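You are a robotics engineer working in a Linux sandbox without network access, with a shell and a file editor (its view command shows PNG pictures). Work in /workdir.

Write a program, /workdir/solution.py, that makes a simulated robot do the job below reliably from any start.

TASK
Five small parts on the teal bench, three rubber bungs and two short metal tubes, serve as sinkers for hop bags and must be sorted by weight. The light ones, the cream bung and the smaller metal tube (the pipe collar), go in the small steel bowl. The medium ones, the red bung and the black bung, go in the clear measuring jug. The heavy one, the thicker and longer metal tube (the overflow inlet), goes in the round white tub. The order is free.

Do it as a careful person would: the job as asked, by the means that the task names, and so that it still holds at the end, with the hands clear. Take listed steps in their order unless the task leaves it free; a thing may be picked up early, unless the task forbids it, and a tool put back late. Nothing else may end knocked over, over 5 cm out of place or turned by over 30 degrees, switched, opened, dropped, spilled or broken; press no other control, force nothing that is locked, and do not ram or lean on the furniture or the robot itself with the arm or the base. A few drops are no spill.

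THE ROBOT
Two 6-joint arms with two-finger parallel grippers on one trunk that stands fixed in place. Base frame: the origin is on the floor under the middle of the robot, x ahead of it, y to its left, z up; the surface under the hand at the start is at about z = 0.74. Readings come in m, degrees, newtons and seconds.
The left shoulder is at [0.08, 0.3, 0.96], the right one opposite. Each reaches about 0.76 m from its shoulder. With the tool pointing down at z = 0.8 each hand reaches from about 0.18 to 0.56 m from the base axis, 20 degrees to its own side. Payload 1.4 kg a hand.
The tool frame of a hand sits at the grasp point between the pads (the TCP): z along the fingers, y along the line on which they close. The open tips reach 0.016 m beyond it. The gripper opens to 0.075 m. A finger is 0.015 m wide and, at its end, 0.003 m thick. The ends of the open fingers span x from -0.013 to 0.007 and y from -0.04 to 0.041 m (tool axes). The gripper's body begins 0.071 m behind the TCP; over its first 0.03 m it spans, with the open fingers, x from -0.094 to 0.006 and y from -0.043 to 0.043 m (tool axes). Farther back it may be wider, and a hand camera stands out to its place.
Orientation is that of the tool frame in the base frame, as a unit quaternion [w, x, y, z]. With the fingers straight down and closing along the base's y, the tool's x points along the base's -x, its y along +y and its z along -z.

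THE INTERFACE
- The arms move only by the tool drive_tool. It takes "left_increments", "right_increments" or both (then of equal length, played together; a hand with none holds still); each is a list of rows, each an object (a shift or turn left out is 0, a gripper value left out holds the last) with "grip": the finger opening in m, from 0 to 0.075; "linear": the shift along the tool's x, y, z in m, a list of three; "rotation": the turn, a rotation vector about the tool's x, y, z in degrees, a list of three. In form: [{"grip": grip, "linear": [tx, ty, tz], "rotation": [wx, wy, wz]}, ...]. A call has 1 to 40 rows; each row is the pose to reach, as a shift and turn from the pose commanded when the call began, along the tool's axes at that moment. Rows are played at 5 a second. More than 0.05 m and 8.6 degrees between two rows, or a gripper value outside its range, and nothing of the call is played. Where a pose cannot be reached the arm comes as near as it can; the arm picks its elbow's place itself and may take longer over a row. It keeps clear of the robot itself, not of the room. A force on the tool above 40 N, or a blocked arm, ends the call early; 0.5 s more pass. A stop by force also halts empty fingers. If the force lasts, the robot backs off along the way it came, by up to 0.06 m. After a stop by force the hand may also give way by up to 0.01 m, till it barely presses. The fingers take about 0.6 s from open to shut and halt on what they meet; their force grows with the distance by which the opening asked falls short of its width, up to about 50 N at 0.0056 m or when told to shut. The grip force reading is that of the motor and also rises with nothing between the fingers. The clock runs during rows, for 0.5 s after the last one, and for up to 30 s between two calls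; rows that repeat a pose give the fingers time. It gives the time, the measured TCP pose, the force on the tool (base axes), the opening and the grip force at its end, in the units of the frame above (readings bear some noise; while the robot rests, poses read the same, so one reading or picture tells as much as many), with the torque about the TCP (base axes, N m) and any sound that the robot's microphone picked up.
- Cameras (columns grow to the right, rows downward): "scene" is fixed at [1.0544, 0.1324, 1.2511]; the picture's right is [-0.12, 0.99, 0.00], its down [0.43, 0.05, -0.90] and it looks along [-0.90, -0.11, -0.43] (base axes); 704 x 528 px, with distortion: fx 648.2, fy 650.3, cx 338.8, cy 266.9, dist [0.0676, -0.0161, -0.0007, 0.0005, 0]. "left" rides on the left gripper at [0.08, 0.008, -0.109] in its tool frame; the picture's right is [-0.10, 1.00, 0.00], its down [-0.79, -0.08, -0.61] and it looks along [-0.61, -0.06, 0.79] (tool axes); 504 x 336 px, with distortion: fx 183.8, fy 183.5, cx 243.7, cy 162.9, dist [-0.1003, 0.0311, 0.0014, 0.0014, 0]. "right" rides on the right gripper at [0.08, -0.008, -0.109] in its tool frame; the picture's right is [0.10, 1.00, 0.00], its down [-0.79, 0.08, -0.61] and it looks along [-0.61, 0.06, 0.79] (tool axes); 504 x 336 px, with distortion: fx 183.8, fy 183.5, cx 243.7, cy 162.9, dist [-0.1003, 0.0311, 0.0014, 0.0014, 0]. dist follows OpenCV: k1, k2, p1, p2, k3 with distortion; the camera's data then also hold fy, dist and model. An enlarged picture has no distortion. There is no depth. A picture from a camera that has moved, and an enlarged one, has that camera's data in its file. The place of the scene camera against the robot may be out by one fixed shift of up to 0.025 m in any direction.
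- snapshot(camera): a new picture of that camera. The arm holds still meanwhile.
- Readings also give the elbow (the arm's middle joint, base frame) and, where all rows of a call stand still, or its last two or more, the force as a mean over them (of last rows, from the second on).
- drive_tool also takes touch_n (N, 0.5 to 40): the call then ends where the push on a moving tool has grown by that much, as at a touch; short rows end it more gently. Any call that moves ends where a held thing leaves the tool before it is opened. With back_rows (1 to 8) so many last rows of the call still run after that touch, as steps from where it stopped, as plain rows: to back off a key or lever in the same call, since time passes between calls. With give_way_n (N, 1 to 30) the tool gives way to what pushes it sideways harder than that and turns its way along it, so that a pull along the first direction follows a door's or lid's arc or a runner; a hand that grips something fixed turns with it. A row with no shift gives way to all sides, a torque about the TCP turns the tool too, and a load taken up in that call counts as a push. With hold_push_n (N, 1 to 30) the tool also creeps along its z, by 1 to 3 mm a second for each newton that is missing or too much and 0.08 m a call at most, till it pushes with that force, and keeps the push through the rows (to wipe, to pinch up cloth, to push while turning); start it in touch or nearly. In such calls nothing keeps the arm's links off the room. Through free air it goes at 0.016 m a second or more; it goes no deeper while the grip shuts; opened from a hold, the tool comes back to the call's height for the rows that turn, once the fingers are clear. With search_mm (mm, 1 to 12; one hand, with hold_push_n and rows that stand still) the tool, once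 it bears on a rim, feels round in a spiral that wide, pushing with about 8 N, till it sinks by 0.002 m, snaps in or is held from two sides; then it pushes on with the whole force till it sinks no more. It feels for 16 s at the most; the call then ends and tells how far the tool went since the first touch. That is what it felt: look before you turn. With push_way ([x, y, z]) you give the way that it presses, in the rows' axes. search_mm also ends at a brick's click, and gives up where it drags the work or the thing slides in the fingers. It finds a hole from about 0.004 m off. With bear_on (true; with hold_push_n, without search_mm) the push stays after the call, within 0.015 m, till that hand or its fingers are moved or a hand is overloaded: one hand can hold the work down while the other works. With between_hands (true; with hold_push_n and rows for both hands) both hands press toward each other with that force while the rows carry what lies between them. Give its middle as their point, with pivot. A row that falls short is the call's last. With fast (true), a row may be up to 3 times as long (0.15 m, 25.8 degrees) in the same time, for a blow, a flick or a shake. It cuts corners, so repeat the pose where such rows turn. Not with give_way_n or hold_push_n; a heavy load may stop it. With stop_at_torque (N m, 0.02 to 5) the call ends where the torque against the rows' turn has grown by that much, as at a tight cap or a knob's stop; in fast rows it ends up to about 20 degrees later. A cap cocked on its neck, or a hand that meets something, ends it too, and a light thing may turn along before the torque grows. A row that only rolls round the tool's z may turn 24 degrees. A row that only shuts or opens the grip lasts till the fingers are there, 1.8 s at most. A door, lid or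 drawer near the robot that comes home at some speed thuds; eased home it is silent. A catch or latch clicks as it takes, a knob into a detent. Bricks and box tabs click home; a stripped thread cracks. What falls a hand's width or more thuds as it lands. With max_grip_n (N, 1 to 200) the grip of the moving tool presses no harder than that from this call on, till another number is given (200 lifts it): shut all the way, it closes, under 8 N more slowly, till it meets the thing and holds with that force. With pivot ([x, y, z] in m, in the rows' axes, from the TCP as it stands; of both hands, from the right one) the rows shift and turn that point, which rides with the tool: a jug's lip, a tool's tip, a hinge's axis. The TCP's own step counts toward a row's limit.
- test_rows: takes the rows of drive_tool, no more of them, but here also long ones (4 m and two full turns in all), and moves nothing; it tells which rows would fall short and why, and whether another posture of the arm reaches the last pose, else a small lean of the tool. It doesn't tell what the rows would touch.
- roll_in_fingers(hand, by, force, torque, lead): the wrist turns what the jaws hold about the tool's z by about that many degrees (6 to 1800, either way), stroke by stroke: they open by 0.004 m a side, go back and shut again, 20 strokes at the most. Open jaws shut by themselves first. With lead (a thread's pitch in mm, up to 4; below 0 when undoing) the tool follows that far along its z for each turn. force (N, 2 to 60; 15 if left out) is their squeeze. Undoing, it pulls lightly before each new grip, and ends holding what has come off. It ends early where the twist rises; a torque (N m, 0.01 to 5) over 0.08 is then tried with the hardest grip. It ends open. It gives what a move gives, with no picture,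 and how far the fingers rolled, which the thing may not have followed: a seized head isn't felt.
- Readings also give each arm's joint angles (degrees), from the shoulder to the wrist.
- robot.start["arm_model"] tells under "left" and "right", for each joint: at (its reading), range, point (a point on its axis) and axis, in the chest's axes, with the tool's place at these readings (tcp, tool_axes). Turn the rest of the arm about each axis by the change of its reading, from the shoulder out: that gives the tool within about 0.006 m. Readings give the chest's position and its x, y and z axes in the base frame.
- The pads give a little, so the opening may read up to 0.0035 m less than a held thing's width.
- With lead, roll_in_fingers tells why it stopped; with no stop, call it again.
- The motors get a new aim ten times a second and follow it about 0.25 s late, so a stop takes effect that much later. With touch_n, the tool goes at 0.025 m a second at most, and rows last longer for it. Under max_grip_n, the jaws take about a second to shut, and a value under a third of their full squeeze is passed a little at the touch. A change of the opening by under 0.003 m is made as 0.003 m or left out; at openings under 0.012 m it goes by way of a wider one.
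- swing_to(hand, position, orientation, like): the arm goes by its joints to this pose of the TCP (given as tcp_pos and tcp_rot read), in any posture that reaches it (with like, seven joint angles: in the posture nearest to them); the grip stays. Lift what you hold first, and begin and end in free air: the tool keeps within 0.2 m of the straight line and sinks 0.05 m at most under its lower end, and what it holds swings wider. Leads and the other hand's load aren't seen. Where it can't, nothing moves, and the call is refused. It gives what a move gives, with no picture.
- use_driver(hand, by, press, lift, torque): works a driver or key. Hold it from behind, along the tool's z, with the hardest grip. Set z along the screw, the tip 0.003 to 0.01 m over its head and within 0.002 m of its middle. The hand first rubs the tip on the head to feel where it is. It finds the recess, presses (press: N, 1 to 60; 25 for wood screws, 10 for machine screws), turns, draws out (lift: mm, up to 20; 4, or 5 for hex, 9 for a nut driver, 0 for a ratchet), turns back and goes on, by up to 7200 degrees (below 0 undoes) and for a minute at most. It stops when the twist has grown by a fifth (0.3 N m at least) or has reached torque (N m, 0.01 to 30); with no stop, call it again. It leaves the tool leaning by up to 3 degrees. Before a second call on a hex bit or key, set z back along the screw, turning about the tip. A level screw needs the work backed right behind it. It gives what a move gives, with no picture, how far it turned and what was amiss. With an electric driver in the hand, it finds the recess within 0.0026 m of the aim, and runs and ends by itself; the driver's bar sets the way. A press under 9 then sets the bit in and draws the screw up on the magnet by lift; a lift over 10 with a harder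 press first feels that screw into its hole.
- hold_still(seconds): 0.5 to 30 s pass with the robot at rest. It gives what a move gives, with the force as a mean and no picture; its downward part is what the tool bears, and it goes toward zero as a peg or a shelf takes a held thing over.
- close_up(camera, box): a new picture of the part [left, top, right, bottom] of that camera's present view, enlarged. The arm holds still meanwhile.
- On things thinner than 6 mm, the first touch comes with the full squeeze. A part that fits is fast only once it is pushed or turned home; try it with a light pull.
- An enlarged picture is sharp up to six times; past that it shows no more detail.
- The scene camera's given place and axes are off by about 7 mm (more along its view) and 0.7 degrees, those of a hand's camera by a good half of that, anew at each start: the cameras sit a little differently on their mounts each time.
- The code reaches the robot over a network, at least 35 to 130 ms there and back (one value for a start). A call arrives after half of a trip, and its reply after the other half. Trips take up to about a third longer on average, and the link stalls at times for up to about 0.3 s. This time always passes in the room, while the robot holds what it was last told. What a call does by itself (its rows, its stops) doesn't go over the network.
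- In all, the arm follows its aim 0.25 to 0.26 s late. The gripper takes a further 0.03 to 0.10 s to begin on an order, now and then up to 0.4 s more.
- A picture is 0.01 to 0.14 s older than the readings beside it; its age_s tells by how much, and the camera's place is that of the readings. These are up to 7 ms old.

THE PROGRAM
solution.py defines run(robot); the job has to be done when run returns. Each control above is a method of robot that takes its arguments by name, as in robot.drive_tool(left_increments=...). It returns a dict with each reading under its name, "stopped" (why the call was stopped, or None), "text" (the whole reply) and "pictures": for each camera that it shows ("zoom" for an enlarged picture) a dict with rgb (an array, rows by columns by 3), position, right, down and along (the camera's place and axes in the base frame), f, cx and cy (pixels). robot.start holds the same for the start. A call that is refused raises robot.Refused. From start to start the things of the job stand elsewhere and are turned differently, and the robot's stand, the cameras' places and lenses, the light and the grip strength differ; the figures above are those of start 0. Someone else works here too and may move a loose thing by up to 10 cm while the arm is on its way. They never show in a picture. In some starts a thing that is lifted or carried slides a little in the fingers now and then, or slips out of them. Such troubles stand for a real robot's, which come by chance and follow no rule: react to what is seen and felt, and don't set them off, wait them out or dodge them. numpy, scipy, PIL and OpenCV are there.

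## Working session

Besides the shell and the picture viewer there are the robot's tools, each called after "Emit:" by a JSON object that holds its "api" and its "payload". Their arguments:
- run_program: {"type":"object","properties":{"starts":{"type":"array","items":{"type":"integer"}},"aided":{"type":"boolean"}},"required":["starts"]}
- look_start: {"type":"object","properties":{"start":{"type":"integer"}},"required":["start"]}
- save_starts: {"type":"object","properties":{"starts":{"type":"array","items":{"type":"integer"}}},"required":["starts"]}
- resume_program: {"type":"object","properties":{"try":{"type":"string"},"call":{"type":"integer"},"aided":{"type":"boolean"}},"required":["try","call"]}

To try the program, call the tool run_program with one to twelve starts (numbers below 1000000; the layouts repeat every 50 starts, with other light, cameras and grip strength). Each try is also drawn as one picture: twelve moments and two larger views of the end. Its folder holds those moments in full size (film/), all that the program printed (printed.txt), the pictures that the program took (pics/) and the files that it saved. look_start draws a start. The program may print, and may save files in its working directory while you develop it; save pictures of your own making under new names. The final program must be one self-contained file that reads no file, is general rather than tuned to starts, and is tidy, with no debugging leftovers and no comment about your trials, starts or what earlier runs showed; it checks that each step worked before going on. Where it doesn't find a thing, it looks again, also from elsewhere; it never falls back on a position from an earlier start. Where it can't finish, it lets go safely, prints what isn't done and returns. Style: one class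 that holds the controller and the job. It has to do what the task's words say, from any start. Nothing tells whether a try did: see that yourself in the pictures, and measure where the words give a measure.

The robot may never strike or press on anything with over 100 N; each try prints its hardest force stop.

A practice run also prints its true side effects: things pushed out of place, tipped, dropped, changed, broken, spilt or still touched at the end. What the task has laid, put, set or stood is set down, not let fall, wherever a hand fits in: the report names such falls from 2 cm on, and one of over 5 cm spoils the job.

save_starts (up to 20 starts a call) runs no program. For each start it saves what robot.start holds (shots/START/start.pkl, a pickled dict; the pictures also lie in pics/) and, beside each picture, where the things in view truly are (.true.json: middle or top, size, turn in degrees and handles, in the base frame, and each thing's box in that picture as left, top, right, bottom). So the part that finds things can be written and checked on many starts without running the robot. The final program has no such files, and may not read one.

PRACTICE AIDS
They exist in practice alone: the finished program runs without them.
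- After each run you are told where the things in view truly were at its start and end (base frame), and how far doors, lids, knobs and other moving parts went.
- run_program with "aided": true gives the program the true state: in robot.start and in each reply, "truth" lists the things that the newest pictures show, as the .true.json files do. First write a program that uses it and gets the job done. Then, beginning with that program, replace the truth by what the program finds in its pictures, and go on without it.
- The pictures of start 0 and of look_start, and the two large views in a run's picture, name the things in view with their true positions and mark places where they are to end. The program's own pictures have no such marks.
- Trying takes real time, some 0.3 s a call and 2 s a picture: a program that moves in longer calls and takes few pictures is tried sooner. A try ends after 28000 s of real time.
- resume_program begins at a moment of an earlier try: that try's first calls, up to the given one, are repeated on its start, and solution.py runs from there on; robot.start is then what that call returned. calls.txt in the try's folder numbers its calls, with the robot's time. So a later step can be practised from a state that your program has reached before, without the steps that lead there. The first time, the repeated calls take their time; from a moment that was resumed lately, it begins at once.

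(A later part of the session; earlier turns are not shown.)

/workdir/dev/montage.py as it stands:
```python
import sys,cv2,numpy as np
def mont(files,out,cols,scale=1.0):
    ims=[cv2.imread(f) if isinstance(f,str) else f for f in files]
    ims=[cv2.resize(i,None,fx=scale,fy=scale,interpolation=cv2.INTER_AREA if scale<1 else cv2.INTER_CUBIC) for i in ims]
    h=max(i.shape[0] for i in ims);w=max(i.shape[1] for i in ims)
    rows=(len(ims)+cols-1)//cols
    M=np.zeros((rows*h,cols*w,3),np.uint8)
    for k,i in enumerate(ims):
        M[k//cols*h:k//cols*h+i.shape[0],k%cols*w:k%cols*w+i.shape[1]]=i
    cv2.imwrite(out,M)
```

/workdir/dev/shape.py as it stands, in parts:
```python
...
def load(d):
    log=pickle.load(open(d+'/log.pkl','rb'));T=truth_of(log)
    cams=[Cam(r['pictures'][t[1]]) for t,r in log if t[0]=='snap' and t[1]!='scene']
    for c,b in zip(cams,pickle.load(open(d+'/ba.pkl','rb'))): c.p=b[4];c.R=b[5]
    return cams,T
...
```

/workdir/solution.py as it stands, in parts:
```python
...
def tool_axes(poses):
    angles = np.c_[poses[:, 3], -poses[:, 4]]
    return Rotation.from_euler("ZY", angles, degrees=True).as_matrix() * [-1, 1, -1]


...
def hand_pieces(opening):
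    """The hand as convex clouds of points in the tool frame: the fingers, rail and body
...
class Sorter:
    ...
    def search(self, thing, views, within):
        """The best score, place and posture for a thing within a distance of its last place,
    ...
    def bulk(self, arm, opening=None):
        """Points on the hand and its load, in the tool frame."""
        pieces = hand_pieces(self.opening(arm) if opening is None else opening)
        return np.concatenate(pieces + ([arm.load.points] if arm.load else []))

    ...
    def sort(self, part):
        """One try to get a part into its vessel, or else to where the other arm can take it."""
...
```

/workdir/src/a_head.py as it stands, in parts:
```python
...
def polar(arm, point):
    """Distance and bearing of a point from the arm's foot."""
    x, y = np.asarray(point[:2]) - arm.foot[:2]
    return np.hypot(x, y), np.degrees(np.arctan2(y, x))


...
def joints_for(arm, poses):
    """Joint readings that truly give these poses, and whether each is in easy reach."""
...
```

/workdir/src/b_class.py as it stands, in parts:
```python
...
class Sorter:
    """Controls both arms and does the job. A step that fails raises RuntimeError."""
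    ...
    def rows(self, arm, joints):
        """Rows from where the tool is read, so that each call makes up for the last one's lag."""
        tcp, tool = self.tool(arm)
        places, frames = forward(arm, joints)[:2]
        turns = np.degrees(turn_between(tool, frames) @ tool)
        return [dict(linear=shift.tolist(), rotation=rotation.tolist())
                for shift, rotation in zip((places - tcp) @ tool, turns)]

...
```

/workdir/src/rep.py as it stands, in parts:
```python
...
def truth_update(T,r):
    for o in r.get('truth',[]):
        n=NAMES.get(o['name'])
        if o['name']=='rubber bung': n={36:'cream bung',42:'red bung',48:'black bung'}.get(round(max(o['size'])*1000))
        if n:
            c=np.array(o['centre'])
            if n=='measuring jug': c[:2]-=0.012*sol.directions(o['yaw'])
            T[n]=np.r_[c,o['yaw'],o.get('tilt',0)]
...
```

View /workdir/runs/037_start48/film.png

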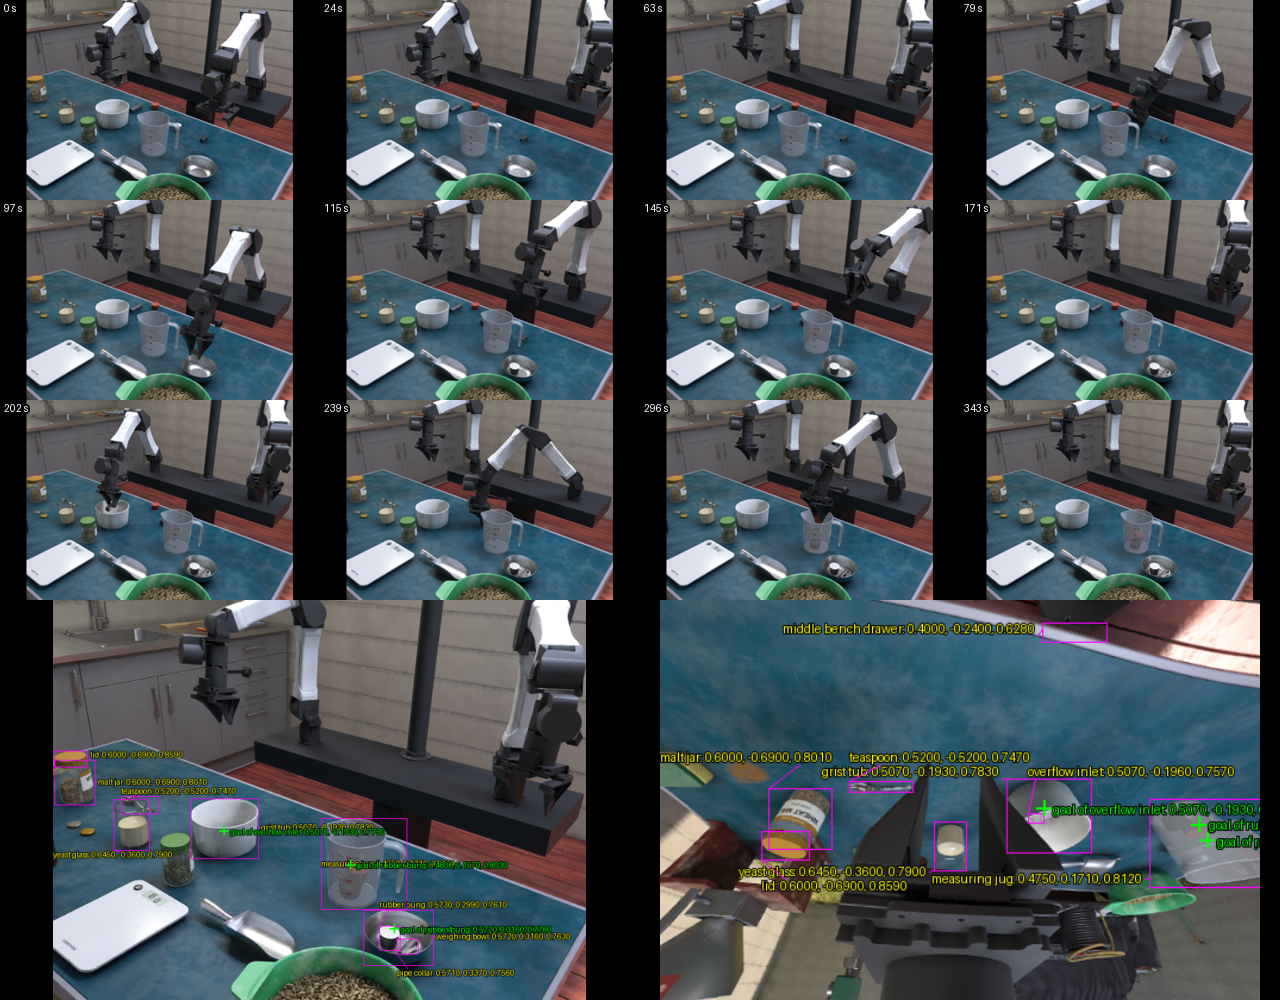

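View /workdir/runs/037_start42/film.png

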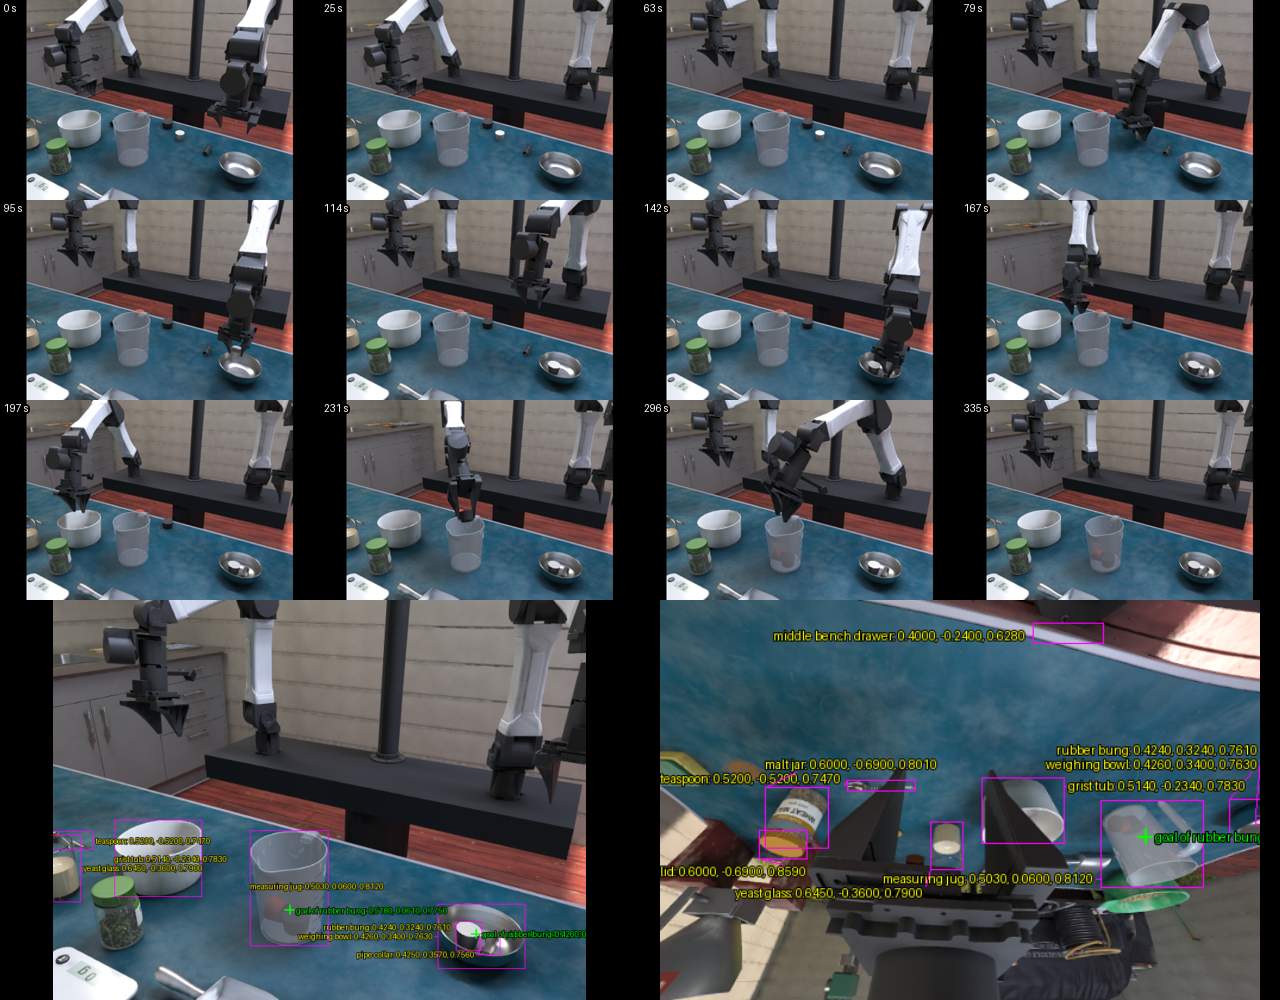

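```bash
cd /workdir && cat src/cover2.py; echo -----; cat src/coversum.py; echo ----; cat dev/plat.py | head -40; ls shots | wc -l; ls shots | head -80 | tr '\n' ' '; python - <<'E'
import pickle
s=pickle.load(open('/workdir/runs/038_start46/log.pkl','rb'))
print(s[0][2]['arm_model']['right'])
for i in (136,138): print(s[i][2]['text'])
E
```

```text
from cover import *
# parts dropped next to vessels, any posture
rng=np.random.default_rng(int(sys.argv[1]));res=[]
for n in range(int(sys.argv[1]),30,2):
    s=layout(n)
    if s is None: continue
    for p in s.parts:
        p0=p.place.copy();v=s.vessels[p.goal]
        for k in range(4):
            f=rng.uniform(0.2,0.8)
            p.place=np.r_[(1-f)*p0[:2]+f*v.place[:2]+rng.normal(0,0.05,2),rng.uniform(0,360) if p.postures is sol.BUNG else p0[2]+rng.normal(0,25)];p.posture=rng.choice(p.postures)
            g=gaps(s,p);name=min(g,key=g.get)
            if g[name]<-0.006 or (g[name]<=0 and name not in s.vessels) or p.place[0]<0.19: continue
            try: arm,gr,pitch=s.choose_arm(p,v);c=gr.cost;relay=s.reaching_pitch(arm,v) is None
            except RuntimeError: c=np.inf;relay=False
            res.append((n,p.name+' '+p.posture,p.place.copy(),name,g[name],c,relay))
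        p.place=p0;p.state='held'
pickle.dump(res,open(f'/tmp/cover{sys.argv[1]}.pkl','wb'))
-----
import pickle,numpy as np
np.set_printoptions(suppress=True,precision=3)
R=pickle.load(open('/tmp/cover0.pkl','rb'))+pickle.load(open('/tmp/cover1.pkl','rb'))
print(len(R),'none',sum(np.isinf(r[5]) for r in R),'relay',sum(r[6] for r in R),'tight',sum(5<r[5]<np.inf for r in R))
for r in R:
    if np.isinf(r[5]): print(r[0],r[1],r[2],r[3],round(r[4]*1000))
----
from vis import *
from montage import mont
import sys
x0,x1,y1,z0,z1=[float(a) for a in sys.argv[1:6]]
ims=[]
for s in [int(a) for a in sys.argv[6:]]:
    st=pickle.load(open(f'../shots/{s}/start.pkl','rb'));c=Cam(st['pictures']['scene']);print(s,c.p,st['chest position'])
    im=(255*(c.rgb[...,::-1]/255.)**0.55).astype(np.uint8).copy()
    V=np.array([[x,y,z] for x in(x0,x1) for y in(-y1,y1) for z in(z0,z1)])
    for i in range(8):
        for j in range(i):
            if (V[i]!=V[j]).sum()==1:
                P=np.linspace(V[i],V[j],20);P=P[(P-c.p)@c.R[:,2]>0.05]
                for u in c.proj(P):
                    if abs(u).max()<2000: cv2.circle(im,(int(round(u[0])),int(round(u[1]))),1,(0,255,255),-1)
    ims.append(im)
mont(ims,'m0.png',3,0.9)
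110
0 1 10 11 12 13 14 15 16 17 18 19 2 20 21 22 23 24 25 26 27 28 29 3 4 400 401 402 403 404 405 406 407 408 409 410 411 412 413 414 415 416 417 418 419 420 421 422 423 424 425 426 427 428 429 430 431 432 433 434 435 436 437 438 439 450 451 452 453 454 455 456 457 458 459 460 461 462 463 464 {'at': [-0.26, 26.72, 0.0, 93.45, 59.91, 89.66, -0.26], 'range': [[-148.0, 173.0], [-88.0, 118.0], [0.0, 0.0], [2.0, 175.0], [-88.0, 88.0], [2.0, 178.0], [-118.0, 118.0]], 'point': [[0.06, -0.3, -0.0409], [0.08, -0.3001, 0.0], [0.08, -0.3001, 0.0], [0.1987, -0.3006, 0.2358], [0.4407, -0.3017, 0.1645], [0.4801, -0.3019, 0.0905], [0.4405, -0.3015, 0.0552]], 'axis': [[0.0, 0.0, 1.0], [0.0045, 1.0, 0.0], [0.0, 0.0, 0.0], [0.0045, 1.0, 0.0], [0.0045, 1.0, 0.0], [-1.0, 0.0045, 0.0015], [-0.0014, 0.0059, -1.0]], 'slides': [False, False, False, False, False, False, False], 'tcp': [0.3963, -0.3007, -0.0757], 'tool_axes': [[-1.0, 0.0, 0.0014], [0.0, 1.0, 0.0059], [-0.0014, 0.0059, -1.0]]}
right hand would fall short: row 11, 12, 13, 14, 15, 16 (row 11: the arm would meet the robot's body; short by 0.007 m and 0.0 degrees; no clear posture reaches the last pose from here; it does with the tool turned by [-11.0, 10.0, -4.0] degrees about the base axes)
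right hand would fall short: row 16 (row 16: the arm would meet the robot's body; short by 0.021 m and 0.0 degrees; no clear posture reaches the last pose from here; it does with the tool turned by [-11.0, 10.0, -4.0] degrees about the base axes)
```

```bash
cd /workdir && cat src/cover.py; ls shots/0 shots/0/pics; python - <<'E'
import json
print(json.dumps(json.load(open('/workdir/shots/0/pics/000_scene.true.json'))[:3])[:1200])
E
```

```text
from rep import *
import json,glob
def layout(n):
    st=pickle.load(open(f'/workdir/shots/{n}/start.pkl','rb'));T={}
    for f in glob.glob(f'/workdir/shots/{n}/pics/*.true.json'): truth_update(T,{'truth':json.load(open(f))['things']})
    s=sol.Sorter(NS(start=st,test_rows=lambda **k:{'text':''}))
    for t in s.things:
        if t.name not in T: return None
        t.state='found';t.place=np.r_[T[t.name][:2],T[t.name][3]+90]
    b=np.arange(0,360,5);s.jug.handle=np.maximum(0,np.abs((b-T['measuring jug'][3]+180)%360-180)-5)
    s.T=T
    return s
def gaps(s,p):
    sk=sol.skin(p)[:,:2];g={}
    for o in s.things:
        if o is not p: g[o.name]=sol.gap_to(o,sk).min()
    h=s.jug.place[:2]+np.outer([0.07,0.08,0.092],sol.directions(s.T['measuring jug'][3]))
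    g['handle']=np.linalg.norm(sk[:,None]-h,axis=-1).min()-0.008
    return g
if __name__=='__main__':
    rng=np.random.default_rng(int(sys.argv[1]));res=[]
    for n in range(int(sys.argv[1]),30,2):
        s=layout(n)
        if s is None: print(n,'incomplete');continue
        o=[]
        for p in s.parts:
            v=s.vessels[p.goal]
            try:
                arm,g,pitch=s.choose_arm(p,v);o.append(f"{arm.name[0]} c{g.cost:.1f} p{g.pose[4]:.0f}/{s.reaching_pitch(arm,v)}")
            except RuntimeError: o.append('NONE')
        print(n,' | '.join(o),flush=True)
        for p in s.parts:
            p0=p.place.copy()
            for k in range(6):
                p.place=p0+np.r_[rng.uniform(0.04,0.1)*sol.directions(rng.uniform(0,360)),rng.uniform(-20,20)]
                g=gaps(s,p);name=min(g,key=g.get)
                if g[name]<0.004 or p.place[0]<s.T['pipe collar'][0]-0.125: continue
                try: arm,gr,pitch=s.choose_arm(p,s.vessels[p.goal]);c=gr.cost;relay=s.reaching_pitch(arm,s.vessels[p.goal]) is None
                except RuntimeError: c=np.inf;relay=False
                res.append((n,p.name,p.place.copy(),name,g[name],c,relay))
            p.place=p0;p.state='held'
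    pickle.dump(res,open(f'/tmp/cover{sys.argv[1]}.pkl','wb'))
shots/0:
pics
start.pkl

shots/0/pics:
000_left.json
000_left.png
000_left.true.json
000_right.json
000_right.png
000_right.true.json
000_scene.json
000_scene.png
000_scene.true.jsonTraceback (most recent call last):
  File "<stdin>", line 2, in <module>
KeyError: slice(None, 3, None)
```

Emit:
{"api": "save_starts", "payload": {"starts": [40,41,42,43,44,45,46,47,48,49]}}

```text
shots/40: start.pkl, pics/000_scene.true.json, pics/000_right.true.json, pics/000_left.true.json
shots/41: start.pkl, pics/000_scene.true.json, pics/000_right.true.json, pics/000_left.true.json
shots/42: start.pkl, pics/000_scene.true.json, pics/000_right.true.json, pics/000_left.true.json
shots/43: start.pkl, pics/000_scene.true.json, pics/000_right.true.json, pics/000_left.true.json
shots/44: start.pkl, pics/000_scene.true.json, pics/000_right.true.json, pics/000_left.true.json
shots/45: start.pkl, pics/000_scene.true.json, pics/000_right.true.json, pics/000_left.true.json
shots/46: start.pkl, pics/000_scene.true.json, pics/000_right.true.json, pics/000_left.true.json
shots/47: start.pkl, pics/000_scene.true.json, pics/000_right.true.json, pics/000_left.true.json
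shots/48: start.pkl, pics/000_scene.true.json, pics/000_right.true.json, pics/000_left.true.json
shots/49: start.pkl, pics/000_scene.true.json, pics/000_right.true.json, pics/000_left.true.json
```

```bash
cd /workdir/src && export OMP_NUM_THREADS=1 OPENBLAS_NUM_THREADS=1 && cat rep.py | head -40; cat > lay.py <<'E'
from rep import *
import json,glob,os
np.set_printoptions(suppress=True,precision=3,linewidth=200)
L={}
for d in glob.glob('/workdir/shots/*'):
    n=int(os.path.basename(d))%50
    for f in glob.glob(d+'/pics/*.true.json'): truth_update(L.setdefault(n,{}),{'truth':json.load(open(f))['things']})
names=['pipe collar','overflow inlet','cream bung','red bung','black bung','steel bowl','measuring jug','white tub']
out={}
for n in sorted(L):
    T=L[n]
    if any(k not in T for k in names): print(n,'missing',[k for k in names if k not in T]);continue
    out[n]=np.array([[T[k][0],T[k][1],T[k][3]] for k in names])
pickle.dump((names,out),open('/workdir/dev/layouts.pkl','wb'))
A=np.array(list(out.values()))
import collections
print(collections.Counter(tuple(np.round(a[0,:2],2).tolist()) for a in A))
R=A[:,:,:2]-A[:,:1,:2]
for i,k in enumerate(names): print(k,R[:,i].min(0),R[:,i].max(0))
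for n,a in out.items():
    print(n,a[0,:2],'tub-inlet',a[7,:2]-a[1,:2],'bowl-collar',a[5,:2]-a[0,:2])
E
python lay.py
```

```text
import pickle,sys,os,numpy as np,cv2,time
sys.path.insert(0,'/workdir/dev');sys.path.insert(0,'/workdir/src')
from montage import mont
import sol
from types import SimpleNamespace as NS
np.set_printoptions(suppress=True,precision=3,linewidth=200)
NAMES={'pipe collar':'pipe collar','overflow inlet':'overflow inlet','weighing bowl':'steel bowl','measuring jug':'measuring jug','grist tub':'white tub'}
def truth_update(T,r):
    for o in r.get('truth',[]):
        n=NAMES.get(o['name'])
        if o['name']=='rubber bung': n={36:'cream bung',42:'red bung',48:'black bung'}.get(round(max(o['size'])*1000))
        if n:
            c=np.array(o['centre'])
            if n=='measuring jug': c[:2]-=0.012*sol.directions(o['yaw'])
            T[n]=np.r_[c,o['yaw'],o.get('tilt',0)]
def replay(d,upto=None,seek=False):
    """Calibrate from the log; returns sorter, the later (index, arm, picture, reading, truth) and truth"""
    log=pickle.load(open(f'/workdir/runs/{d}/log.pkl','rb'));s=sol.Sorter(NS(start=log[0][2]));T={};truth_update(T,log[0][2])
    arm={a.name:a for a in s.arms};shots=[(0,a,log[0][2]['pictures'][a.name],log[0][2],dict(T)) for a in s.arms];last=log[0][2]
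    for i,(n,kw,r) in enumerate(log[1:],1):
        truth_update(T,r)
        if 'left_tcp_pos' in r: last=r
        if n=='snapshot' and not (i+2<len(log) and log[i+1][0]=='drive_tool' and list(log[i+1][1].values())[0]==[{}]*3 and log[i+2][0]=='snapshot'): shots.append((i,arm[kw['camera']],r['pictures'][kw['camera']],last,dict(T)))
    n=2+2*len(sol.LOOKOUTS);views=[]
    for i,a,p,r,_ in shots[:n]:
        s.reading=r;v=s.new_view(a,p);v.rgb=p['rgb'];v.i=i;views.append(v)
    for a in s.arms: a.tips=sol.find_tips(a,[v for v in views if v.arm is a])
    cache=f'/workdir/runs/{d}/cal.pkl'
    if os.path.exists(cache) and not os.environ.get('FRESH'):
        P,E=pickle.load(open(cache,'rb'))
        for v,(p,a) in zip(views,P): v.place,v.axes=p,a
        for a,e in zip(s.arms,E): a.errors=e
        for v in views: sol.draw_pattern(v)
    else:
        for v in views: sol.draw_pattern(v)
        for reach in (30,12,4): s.matches=s.tie(views,sol.combinations(views,2),reach,20)
        pickle.dump(([(v.place,v.axes) for v in views],[a.errors for a in s.arms]),open(cache,'wb'))
    for v in views: sol.hide_hand(v)
    s.views=list(views);s.survey=views
    if seek:
Counter({(0.36, 0.22): 11, (0.36, 0.27): 9, (0.41, 0.22): 9, (0.41, 0.27): 6, (0.41, 0.17): 4, (0.31, 0.22): 4, (0.36, 0.17): 4, (0.31, 0.27): 3})
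pipe collar [0. 0.] [0. 0.]
overflow inlet [-0.01 -0.41] [-0.01 -0.41]
cream bung [-0.126 -0.194] [0.093 0.002]
red bung [-0.12  -0.403] [ 0.093 -0.23 ]
black bung [-0.127 -0.319] [ 0.088 -0.076]
steel bowl [ 0.061 -0.059] [0.228 0.153]
measuring jug [ 0.094 -0.285] [ 0.239 -0.11 ]
white tub [ 0.09  -0.542] [ 0.178 -0.362]
0 [0.31 0.27] tub-inlet [0.178 0.009] bowl-collar [0.135 0.061]
1 [0.41 0.17] tub-inlet [ 0.138 -0.115] bowl-collar [0.105 0.11 ]
2 [0.31 0.22] tub-inlet [ 0.147 -0.111] bowl-collar [0.131 0.132]
3 [0.36 0.27] tub-inlet [ 0.17 -0.01] bowl-collar [ 0.13  -0.001]
4 [0.36 0.22] tub-inlet [ 0.123 -0.119] bowl-collar [0.078 0.119]
5 [0.41 0.17] tub-inlet [ 0.146 -0.044] bowl-collar [0.177 0.058]
6 [0.31 0.27] tub-inlet [0.171 0.026] bowl-collar [0.098 0.137]
7 [0.41 0.22] tub-inlet [ 0.161 -0.027] bowl-collar [0.225 0.068]
8 [0.36 0.27] tub-inlet [ 0.154 -0.002] bowl-collar [0.126 0.107]
9 [0.36 0.27] tub-inlet [0.181 0.018] bowl-collar [0.208 0.054]
10 [0.36 0.22] tub-inlet [ 0.164 -0.02 ] bowl-collar [0.172 0.104]
11 [0.31 0.27] tub-inlet [0.188 0.007] bowl-collar [0.152 0.025]
12 [0.36 0.22] tub-inlet [ 0.169 -0.039] bowl-collar [0.11  0.021]
13 [0.36 0.27] tub-inlet [0.164 0.023] bowl-collar [0.1   0.122]
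14 [0.36 0.22] tub-inlet [ 0.142 -0.047] bowl-collar [ 0.2   -0.031]
15 [0.36 0.27] tub-inlet [ 0.143 -0.059] bowl-collar [0.164 0.096]
16 [0.36 0.22] tub-inlet [0.176 0.004] bowl-collar [0.193 0.101]
17 [0.41 0.27] tub-inlet [ 0.151 -0.052] bowl-collar [0.213 0.103]
18 [0.41 0.27] tub-inlet [ 0.158 -0.025] bowl-collar [0.144 0.012]
19 [0.36 0.17] tub-inlet [ 0.126 -0.132] bowl-collar [ 0.17  -0.035]
20 [0.41 0.22] tub-inlet [ 0.155 -0.038] bowl-collar [0.166 0.14 ]
21 [0.36 0.22] tub-inlet [0.17  0.035] bowl-collar [0.179 0.059]
22 [0.36 0.27] tub-inlet [ 0.147 -0.034] bowl-collar [0.066 0.094]
23 [0.41 0.27] tub-inlet [ 0.102 -0.122] bowl-collar [0.193 0.035]
24 [0.41 0.22] tub-inlet [0.155 0.02 ] bowl-collar [ 0.173 -0.038]
25 [0.31 0.22] tub-inlet [0.176 0.005] bowl-collar [ 0.164 -0.059]
26 [0.41 0.22] tub-inlet [ 0.143 -0.052] bowl-collar [0.228 0.139]
27 [0.36 0.22] tub-inlet [ 0.156 -0.024] bowl-collar [0.131 0.066]
28 [0.36 0.22] tub-inlet [ 0.1   -0.128] bowl-collar [0.194 0.083]
29 [0.41 0.22] tub-inlet [ 0.141 -0.117] bowl-collar [ 0.207 -0.012]
30 [0.41 0.27] tub-inlet [ 0.179 -0.022] bowl-collar [ 0.172 -0.015]
31 [0.36 0.17] tub-inlet [ 0.137 -0.123] bowl-collar [0.222 0.128]
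32 [0.36 0.27] tub-inlet [0.181 0.048] bowl-collar [0.104 0.117]
33 [0.36 0.17] tub-inlet [0.179 0.005] bowl-collar [ 0.184 -0.029]
34 [0.41 0.22] tub-inlet [ 0.147 -0.004] bowl-collar [0.136 0.001]
35 [0.31 0.22] tub-inlet [ 0.162 -0.052] bowl-collar [ 0.155 -0.026]
36 [0.41 0.22] tub-inlet [ 0.138 -0.037] bowl-collar [0.13 0.03]
37 [0.36 0.27] tub-inlet [ 0.171 -0.032] bowl-collar [0.15  0.097]
38 [0.36 0.17] tub-inlet [ 0.154 -0.014] bowl-collar [ 0.142 -0.013]
39 [0.41 0.22] tub-inlet [0.172 0.011] bowl-collar [0.136 0.111]
40 [0.41 0.27] tub-inlet [ 0.149 -0.05 ] bowl-collar [0.061 0.106]
41 [0.41 0.27] tub-inlet [ 0.149 -0.054] bowl-collar [0.166 0.146]
42 [0.36 0.22] tub-inlet [ 0.164 -0.044] bowl-collar [0.066 0.12 ]
43 [0.41 0.17] tub-inlet [ 0.159 -0.022] bowl-collar [0.142 0.071]
44 [0.36 0.27] tub-inlet [ 0.147 -0.072] bowl-collar [0.179 0.127]
45 [0.41 0.22] tub-inlet [0.185 0.048] bowl-collar [ 0.127 -0.047]
46 [0.31 0.22] tub-inlet [ 0.141 -0.046] bowl-collar [0.189 0.153]
47 [0.36 0.22] tub-inlet [0.154 0.008] bowl-collar [0.083 0.1  ]
48 [0.36 0.22] tub-inlet [ 0.157 -0.003] bowl-collar [0.212 0.096]
49 [0.41 0.17] tub-inlet [ 0.18  -0.005] bowl-collar [0.172 0.123]
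```

```bash
cd /workdir/src && cat > probe1.py <<'E'

# ======================= DEV PROBE =======================
import pickle, re
def run(robot):
    s = Sorter(robot); out = []; rng = np.random.default_rng()
    for _ in range(450):
        arm = s.arms[rng.integers(2)]
        y = rng.uniform(-0.12, 0.42) * arm.side
        bearing = polar(arm, (0.26, y))[1]
        heading = np.clip(bearing + rng.uniform(-100, 100), -169, 169); pitch = rng.uniform(-25, 50); z = rng.uniform(0.752, 0.768)
        xs = np.linspace(0.40, 0.166, 40)
        poses = np.array([(x, y, z, heading, pitch) for x in xs])
        joints, ok = joints_for(arm, poses)
        if ok.sum() < 10: continue
        poses, joints = poses[ok], joints[ok]
        try: text = robot.test_rows(**{f"{arm.name}_increments": s.rows(arm, joints)})["text"]
        except robot.Refused as e: continue
        out.append((arm.name, poses, text))
    pickle.dump(out, open('probe.pkl', 'wb')); print(len(out))
E
cat a_head.py b_class.py probe1.py > ../solution.py
```

```text
(no output)
```

Emit:
{"api": "run_program", "payload": {"starts": [46,2], "aided": true}}

```text
start 46: the program ran to its end; ended at 53 s after 442 calls; force stops 0; side effects: none; picture: runs/040_start46/film.png
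truly, at the start (base frame, m): pipe collar middle [0.31, 0.22, 0.749], turned -90.0 degrees; weighing bowl middle [0.499, 0.373, 0.763], turned -86.0 degrees; rubber bung middle [0.206, 0.167, 0.754], turned 160.0 degrees; rubber bung middle [0.397, -0.015, 0.754], turned -81.0 degrees; measuring jug middle [0.522, 0.088, 0.812], turned 80.0 degrees; rubber bung middle [0.243, 0.077, 0.754], turned 50.0 degrees; overflow inlet middle [0.3, -0.19, 0.753], turned -90.0 degrees; grist tub middle [0.441, -0.236, 0.783], turned 8.0 degrees; yeast glass middle [0.595, -0.36, 0.79], turned -90.0 degrees; lid middle [0.625, -0.16, 0.829], turned -83.0 degrees; teaspoon middle [0.47, -0.52, 0.747], turned -85.0 degrees; grain scoop middle [0.665, 0.08, 0.761], turned -87.0 degrees; grain bowl middle [0.779, 0.351, 0.79], turned -75.0 degrees; beer bottle middle [0.78, -0.43, 0.853], turned -67.0 degrees; lid middle [0.55, -0.69, 0.859], turned -102.0 degrees; malt jar middle [0.55, -0.69, 0.801], turned -102.0 degrees
truly, at the end (base frame, m): pipe collar middle [0.31, 0.22, 0.749], turned -90.0 degrees; weighing bowl middle [0.499, 0.373, 0.763], turned -86.0 degrees; rubber bung middle [0.206, 0.167, 0.754], turned 160.0 degrees; rubber bung middle [0.397, -0.015, 0.754], turned -81.0 degrees; measuring jug middle [0.522, 0.088, 0.812], turned 80.0 degrees; rubber bung middle [0.243, 0.077, 0.754], turned 50.0 degrees; overflow inlet middle [0.3, -0.19, 0.753], turned -90.0 degrees; grist tub middle [0.441, -0.236, 0.783], turned 8.0 degrees; yeast glass middle [0.595, -0.36, 0.79], turned -90.0 degrees; lid middle [0.625, -0.16, 0.829], turned -83.0 degrees; teaspoon middle [0.47, -0.52, 0.747], turned -85.0 degrees; grain scoop middle [0.665, 0.08, 0.761], turned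 -87.0 degrees; grain bowl middle [0.779, 0.351, 0.79], turned -75.0 degrees; beer bottle middle [0.78, -0.43, 0.853], turned -67.0 degrees; lid middle [0.55, -0.69, 0.859], turned -102.0 degrees; malt jar middle [0.55, -0.69, 0.801], turned -102.0 degrees
442

start 2: the program ran to its end; ended at 57 s after 442 calls; force stops 0; side effects: none; picture: runs/040_start2/film.png
truly, at the start (base frame, m): pipe collar middle [0.31, 0.22, 0.749], turned -90.0 degrees; weighing bowl middle [0.441, 0.352, 0.763], turned 132.0 degrees; rubber bung middle [0.385, 0.095, 0.754], turned 164.0 degrees; rubber bung middle [0.395, -0.13, 0.754], turned -79.0 degrees; measuring jug middle [0.474, -0.013, 0.812], turned 179.0 degrees; rubber bung middle [0.295, -0.078, 0.754], turned 74.0 degrees; overflow inlet middle [0.3, -0.19, 0.753], turned -90.0 degrees; grist tub middle [0.447, -0.301, 0.783], turned -4.0 degrees; yeast glass middle [0.595, -0.36, 0.79], turned -90.0 degrees; lid middle [0.625, -0.16, 0.829], turned -83.0 degrees; teaspoon middle [0.47, -0.52, 0.747], turned -85.0 degrees; hop jar middle [0.625, -0.16, 0.786], turned -83.0 degrees; kitchen scale tare button middle [0.714, -0.175, 0.759], slid to -0.0 (shut 0.0, open 0.002); grain scoop middle [0.665, 0.08, 0.761], turned -87.0 degrees; grain bowl middle [0.779, 0.351, 0.79], turned -75.0 degrees; beer bottle middle [0.78, -0.43, 0.853], turned -67.0 degrees
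truly, at the end (base frame, m): pipe collar middle [0.31, 0.22, 0.749], turned -90.0 degrees; weighing bowl middle [0.441, 0.352, 0.763], turned 132.0 degrees; rubber bung middle [0.385, 0.095, 0.754], turned 164.0 degrees; rubber bung middle [0.395, -0.13, 0.754], turned -79.0 degrees; measuring jug middle [0.474, -0.013, 0.812], turned 179.0 degrees; rubber bung middle [0.295, -0.078, 0.754], turned 74.0 degrees; overflow inlet middle [0.3, -0.19, 0.753], turned -90.0 degrees; grist tub middle [0.447, -0.301, 0.783], turned -4.0 degrees; yeast glass middle [0.595, -0.36, 0.79], turned -90.0 degrees; lid middle [0.625, -0.16, 0.829], turned -83.0 degrees; teaspoon middle [0.47, -0.52, 0.747], turned -85.0 degrees; hop jar middle [0.625, -0.16, 0.786], turned -83.0 degrees; kitchen scale tare button middle [0.714, -0.175, 0.759], slid to -0.0 (shut 0.0, open 0.002); grain scoop middle [0.665, 0.08, 0.761], turned -87.0 degrees; grain bowl middle [0.779, 0.351, 0.79], turned -75.0 degrees; beer bottle middle [0.78, -0.43, 0.853], turned -67.0 degrees
truly, parts that move: kitchen scale tare button slides from 0 (shut) to 2 (open) mm: -0 at the start, -0 to -0 on the way, -0 at the end
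442
```

```bash
cd /workdir/src && cp ../dev/final_037.py ../solution.py && export OMP_NUM_THREADS=1 OPENBLAS_NUM_THREADS=1 && cat > fitbody.py <<'E'
from rep import *
import re,collections
D=[]
for d in ('040_start46','040_start2'):
    for name,poses,text in pickle.load(open(f'/workdir/runs/{d}/probe.pkl','rb')):
        m=re.search(r'fall short: row ([\d, ]+)\((row \d+: [^;]*)',text)
        first=int(m.group(1).split(',')[0])-1 if m else None
        D.append((d,name,poses,first,re.sub(r'row \d+: ','',m.group(2)) if m else text[:40]))
print(collections.Counter(x[4] for x in D))
pickle.dump(D,open('/workdir/dev/body.pkl','wb'))
P=sol.hand_pieces(0.075);bulk=np.concatenate(P)
rows=[]
for d,name,poses,first,why in D:
    if first is None or first==0: 
        if first==0: print('first',name,poses[0],why)
        continue
    p=(poses[first]+poses[first-1])/2
    pts=p[:3]+bulk@sol.tool_axes(p[None])[0].T
    low=pts[pts[:,2]<0.86]; i=low[:,0].argmin()
    rows.append((d[-2:],name,*p,low[i,0],low[i,2],pts[:,0].min()))
rows.sort(key=lambda r:r[6])
for r in rows[::8]: print(r[0],r[1][0],np.array(r[2:]))
E
python fitbody.py
```

```text
Counter({"the arm would meet the robot's body": 828, 'every row is in reach': 56})
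46 l [   0.241    0.053    0.758 -103.71   -24.914    0.154    0.778    0.154]
t2 l [  0.211   0.261   0.754  63.854 -24.268   0.163   0.803   0.163]
t2 l [   0.259    0.102    0.756 -120.361  -22.015    0.135    0.827    0.135]
46 l [  0.205   0.014   0.757 -55.273 -21.459   0.162   0.807   0.152]
t2 l [  0.175  -0.024   0.758 -23.857 -20.996   0.149   0.745   0.11 ]
t2 r [  0.187  -0.026   0.753  32.571 -20.58    0.157   0.739   0.122]
t2 l [  0.235   0.301   0.766 -94.555 -19.636   0.165   0.796   0.165]
46 r [  0.193  -0.323   0.762  42.78  -19.132   0.158   0.749   0.13 ]
46 l [  0.199  -0.016   0.766 -46.321 -18.789   0.162   0.817   0.137]
46 r [  0.247  -0.068   0.758 103.07  -17.783   0.162   0.793   0.162]
t2 l [  0.181   0.032   0.767 -21.048 -16.608   0.158   0.753   0.106]
t2 l [  0.223   0.127   0.76  -78.402 -15.451   0.164   0.816   0.164]
46 r [  0.283   0.057   0.754 149.526 -14.198   0.116   0.849   0.116]
t2 r [  0.175  -0.318   0.768 -14.415 -13.628   0.157   0.753   0.093]
46 l [  0.223   0.332   0.766  88.023 -12.918   0.162   0.822   0.162]
t2 r [  0.229  -0.042   0.753  92.472 -12.194   0.163   0.797   0.163]
t2 l [  0.217   0.208   0.761  64.282 -11.542   0.163   0.817   0.161]
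46 r [  0.181   0.013   0.756 -19.762 -10.766   0.16    0.741   0.094]
t2 r [ 0.193 -0.229  0.754 33.469 -9.691  0.161  0.805  0.108]
t2 r [   0.247   -0.335    0.763 -105.459   -8.805    0.16     0.814    0.16 ]
t2 r [ 0.217 -0.05   0.765 62.833 -7.926  0.163  0.821  0.156]
t2 r [  0.181  -0.414   0.767 -47.753  -6.785   0.135   0.823   0.102]
46 l [ 0.187  0.267  0.759 25.664 -6.134  0.159  0.81   0.092]
46 l [  0.193  -0.11    0.763 -28.603  -4.938   0.162   0.814   0.098]
t2 r [ 0.187 -0.249  0.761 22.23  -4.489  0.161  0.812  0.088]
t2 l [ 0.193  0.322  0.757 27.61  -3.994  0.162  0.813  0.096]
46 l [ 0.187  0.214  0.761 20.139 -3.615  0.163  0.812  0.086]
t2 l [ 0.223  0.318  0.754 71.076 -2.243  0.163  0.81   0.163]
t2 l [ 0.187  0.214  0.767 19.39  -1.643  0.161  0.823  0.083]
t2 r [ 0.223 -0.255  0.767 90.536 -0.856  0.161  0.831  0.161]
46 r [ 0.199 -0.1    0.767 27.908 -0.224  0.164  0.822  0.095]
t2 l [  0.223   0.029   0.763 -71.71    0.257   0.162   0.829   0.162]
46 l [  0.223  -0.074   0.759 -68.521   0.821   0.163   0.825   0.163]
46 l [ 0.247 -0.003  0.754 19.159  1.182  0.138  0.856  0.137]
t2 l [ 0.223  0.375  0.756 71.842  1.514  0.162  0.821  0.162]
t2 r [ 0.187 -0.129  0.758 16.945  2.076  0.076  0.858  0.074]
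46 r [ 0.205 -0.147  0.76  35.683  2.742  0.102  0.859  0.101]
t2 l [  0.223   0.173   0.766 -81.122   3.316   0.161   0.832   0.161]
46 l [ 0.211  0.278  0.764 17.476  4.466  0.096  0.859  0.093]
t2 l [ 0.223  0.335  0.761 82.477  4.97   0.16   0.826  0.16 ]
t2 l [  0.253   0.208   0.762 -18.687   5.7     0.136   0.855   0.133]
46 r [ 0.181 -0.082  0.766  2.782  6.397  0.063  0.857  0.059]
t2 r [ 0.253 -0.276  0.763 22.672  7.042  0.136  0.853  0.132]
46 l [  0.229  -0.086   0.762 -92.036   7.536   0.164   0.83    0.164]
t2 r [ 0.211 -0.38   0.763 36.923  8.002  0.102  0.851  0.098]
t2 r [ 0.277 -0.376  0.755  9.302  8.799  0.154  0.842  0.149]
46 r [ 0.223 -0.258  0.753 73.011  9.13   0.159  0.817  0.159]
46 l [  0.247   0.339   0.755 106.155   9.889   0.165   0.827   0.165]
46 l [   0.259    0.029    0.766 -126.4     10.77     0.161    0.838    0.161]
46 l [  0.277   0.024   0.754 -20.307  11.539   0.152   0.835   0.146]
t2 l [  0.229   0.337   0.758 -79.173  12.152   0.165   0.821   0.165]
46 r [ 0.271 -0.246  0.76  31.378 12.719  0.152  0.838  0.145]
t2 l [  0.223   0.254   0.762 -89.951  13.276   0.161   0.825   0.161]
46 r [ 0.265 -0.372  0.762 31.075 14.118  0.144  0.837  0.136]
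46 r [  0.289  -0.133   0.762 -16.592  14.753   0.159   0.836   0.15 ]
46 l [ 0.235  0.174  0.768 62.279 15.278  0.155  0.84   0.151]
t2 l [   0.253    0.148    0.762 -124.307   15.833    0.16     0.841    0.16 ]
t2 l [ 0.271  0.221  0.76  41.529 16.924  0.158  0.828  0.15 ]
t2 r [ 0.247  0.02   0.754 51.082 17.54   0.14   0.856  0.14 ]
t2 r [  0.259  -0.406   0.764 -51.308  18.524   0.158   0.829   0.151]
46 r [  0.241  -0.249   0.763 106.747  18.953   0.162   0.847   0.162]
t2 l [  0.271   0.015   0.754 -35.805  19.288   0.139   0.851   0.139]
t2 r [ 0.235 -0.294  0.757 56.401 19.653  0.135  0.853  0.135]
t2 r [ 0.271 -0.276  0.755 35.674 20.124  0.138  0.85   0.138]
46 l [  0.253   0.3     0.754 -47.565  21.012   0.136   0.846   0.136]
46 r [  0.247  -0.125   0.76  119.86   21.563   0.16    0.846   0.16 ]
46 r [  0.247   0.092   0.762 123.072  22.325   0.16    0.849   0.16 ]
46 l [ 0.283  0.05   0.761 38.657 23.093  0.15   0.848  0.15 ]
46 l [  0.301   0.364   0.761 -10.853  24.02    0.146   0.846   0.146]
46 l [  0.241   0.212   0.763 -56.437  24.807   0.137   0.846   0.137]
46 l [ 0.307  0.403  0.763 -9.862 25.399  0.15   0.844  0.15 ]
t2 r [  0.295   0.003   0.766 -32.257  26.003   0.151   0.846   0.151]
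46 r [ 0.229 -0.166  0.761 96.088 26.689  0.162  0.853  0.162]
t2 r [  0.235  -0.197   0.756 108.     27.372   0.159   0.849   0.159]
46 l [  0.229   0.324   0.768 -72.11   28.193   0.159   0.823   0.159]
t2 r [ 0.223 -0.257  0.756 91.287 29.031  0.16   0.851  0.16 ]
t2 r [  0.307  -0.159   0.753 -22.74   29.982   0.149   0.822   0.149]
46 r [ 0.283  0.036  0.759 37.315 30.248  0.141  0.826  0.141]
t2 r [  0.241  -0.182   0.767 124.859  30.663   0.161   0.857   0.161]
46 l [ 0.253  0.39   0.762 59.704 31.367  0.152  0.826  0.152]
46 l [  0.235   0.23    0.767 -66.334  32.032   0.149   0.83    0.149]
t2 r [ 0.229 -0.075  0.766 97.103 32.606  0.163  0.858  0.162]
t2 l [ 0.259  0.138  0.757 56.944 33.184  0.15   0.816  0.15 ]
46 l [  0.235   0.066   0.755 -66.102  33.545   0.148   0.814   0.148]
46 r [ 0.229 -0.021  0.755 81.997 34.166  0.162  0.805  0.162]
t2 r [ 0.223  0.021  0.762 88.446 34.677  0.16   0.812  0.16 ]
t2 l [ 0.301 -0.05   0.763 34.132 35.131  0.15   0.816  0.15 ]
46 l [ 0.295  0.176  0.761 34.885 35.873  0.145  0.813  0.145]
t2 r [ 0.235 -0.349  0.753 61.268 36.799  0.135  0.802  0.135]
46 l [ 0.313  0.348  0.761 -8.35  37.807  0.142  0.806  0.142]
46 l [  0.277  -0.038   0.758 -41.287  39.07    0.134   0.8     0.134]
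46 l [  0.223   0.117   0.753 -88.746  39.918   0.16    0.799   0.16 ]
46 r [  0.271  -0.21    0.759 -51.656  40.693   0.147   0.796   0.147]
46 r [  0.229  -0.104   0.753 130.908  41.047   0.16    0.851   0.16 ]
46 l [ 0.319  0.188  0.76  -6.469 41.83   0.145  0.793  0.145]
46 r [ 0.313 -0.039  0.76  17.84  42.852  0.142  0.79   0.142]
46 l [ 0.313 -0.074  0.757 22.974 43.521  0.145  0.785  0.145]
t2 r [ 0.235  0.001  0.768 77.95  44.63   0.164  0.81   0.164]
t2 l [  0.289   0.046   0.765 -38.516  45.533   0.139   0.787   0.139]
46 r [ 0.319  0.001  0.757 -7.127 46.026  0.143  0.778  0.143]
t2 r [ 0.307  0.072  0.763 21.564 46.834  0.137  0.781  0.137]
46 r [ 0.319 -0.041  0.762 -4.32  47.69   0.143  0.778  0.143]
46 r [  0.295  -0.063   0.757 -11.696  48.607   0.119   0.77    0.119]
46 l [  0.241   0.309   0.763 -59.38   49.73    0.133   0.772   0.13 ]
```

```bash
cd /workdir/src && export OMP_NUM_THREADS=1 OPENBLAS_NUM_THREADS=1 && cat > fitbody2.py <<'E'
from rep import *
from scipy.optimize import least_squares
D=pickle.load(open('/workdir/dev/body.pkl','rb'))
B=np.array([(p[f]+p[f-1])/2 for d,n,p,f,w in D if f]);side=np.array([1 if n=='left' else -1 for d,n,p,f,w in D if f])
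P=sol.hand_pieces(0.075);A=sol.tool_axes(B)
def dist(pts,X,Z): 
    dx=pts[...,0]-X;dz=pts[...,2]-Z
    return np.where((dx>0)&(dz>0),np.hypot(dx,dz),np.maximum(dx,dz))
def pieces(q,B,A,side):
    X,Z=0.15,q[0]
    w=lambda p:B[:,None,:3]+p@A.transpose(0,2,1)
    box=np.array([(x,y,z) for x in np.linspace(q[4],q[5],3) for y in np.linspace(-q[6],q[6],3) for z in np.linspace(q[7],q[8],5)])
    cam=box[None]+np.c_[0*side,q[9]*side,0*side][:,None]
    return np.stack([dist(w(np.concatenate(P[:3])),X,Z).min(1)-q[1],dist(w(P[3]),X,Z).min(1)-q[2],dist(w(P[4]),X,Z).min(1)-q[3],dist(B[:,None,:3]+cam@A.transpose(0,2,1),X,Z).min(1)-q[1]],1)
if __name__=='__main__':
    q0=[0.84,0.012,0.012,0.012,0.07,0.095,0.015,-0.13,-0.104,0.0]
    r=least_squares(lambda q:pieces(q,B,A,side).min(1),q0,loss='soft_l1',f_scale=0.002)
    e=pieces(r.x,B,A,side);print(r.x.round(4).tolist(),np.percentile(e.min(1),[1,5,25,50,75,95,99]),np.bincount(e.argmin(1)))
    for i in np.argsort(-np.abs(e.min(1)))[:12]: print(side[i],B[i],e[i])
    pickle.dump(r.x,open('/workdir/dev/bodyfit.pkl','wb'))
E
python fitbody2.py
```

```text
[0.853, 0.0112, 0.012, -0.0244, -0.0, 0.1004, -0.0092, -0.1149, -0.1227, 0.0092] [-0.026 -0.01  -0.002  0.     0.002  0.004  0.005] [517   0   0 311]
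1 [  0.229   0.405   0.756 -36.891  35.709] [-0.004  0.019  0.068 -0.055]
-1 [ 0.235 -0.382  0.755 36.46  41.315] [-0.002  0.012  0.057 -0.052]
-1 [ 0.241 -0.401  0.765 39.986 49.883] [-0.002  0.007  0.049 -0.042]
1 [  0.259   0.377   0.763 -29.6    48.188] [ 0.02   0.016  0.051 -0.04 ]
-1 [ 0.229 -0.369  0.757 41.456 23.715] [ 0.002  0.039  0.091 -0.037]
-1 [  0.175  -0.415   0.767 -48.653 -10.255] [-0.03   0.023  0.098  0.024]
1 [  0.235   0.416   0.757 -48.032  39.147] [-0.003  0.023  0.066 -0.03 ]
-1 [ 0.229 -0.396  0.763 48.067 23.31 ] [ 0.     0.042  0.099 -0.026]
1 [ 0.277  0.057  0.756 33.913 49.334] [ 0.036  0.03   0.049 -0.026]
-1 [  0.181  -0.414   0.767 -47.753  -6.785] [-0.026  0.027  0.104  0.023]
-1 [ 0.223 -0.383  0.755 36.32  15.499] [ 0.006  0.045  0.1   -0.025]
-1 [  0.295  -0.063   0.757 -11.696  48.607] [ 0.061  0.041  0.055 -0.025]
```

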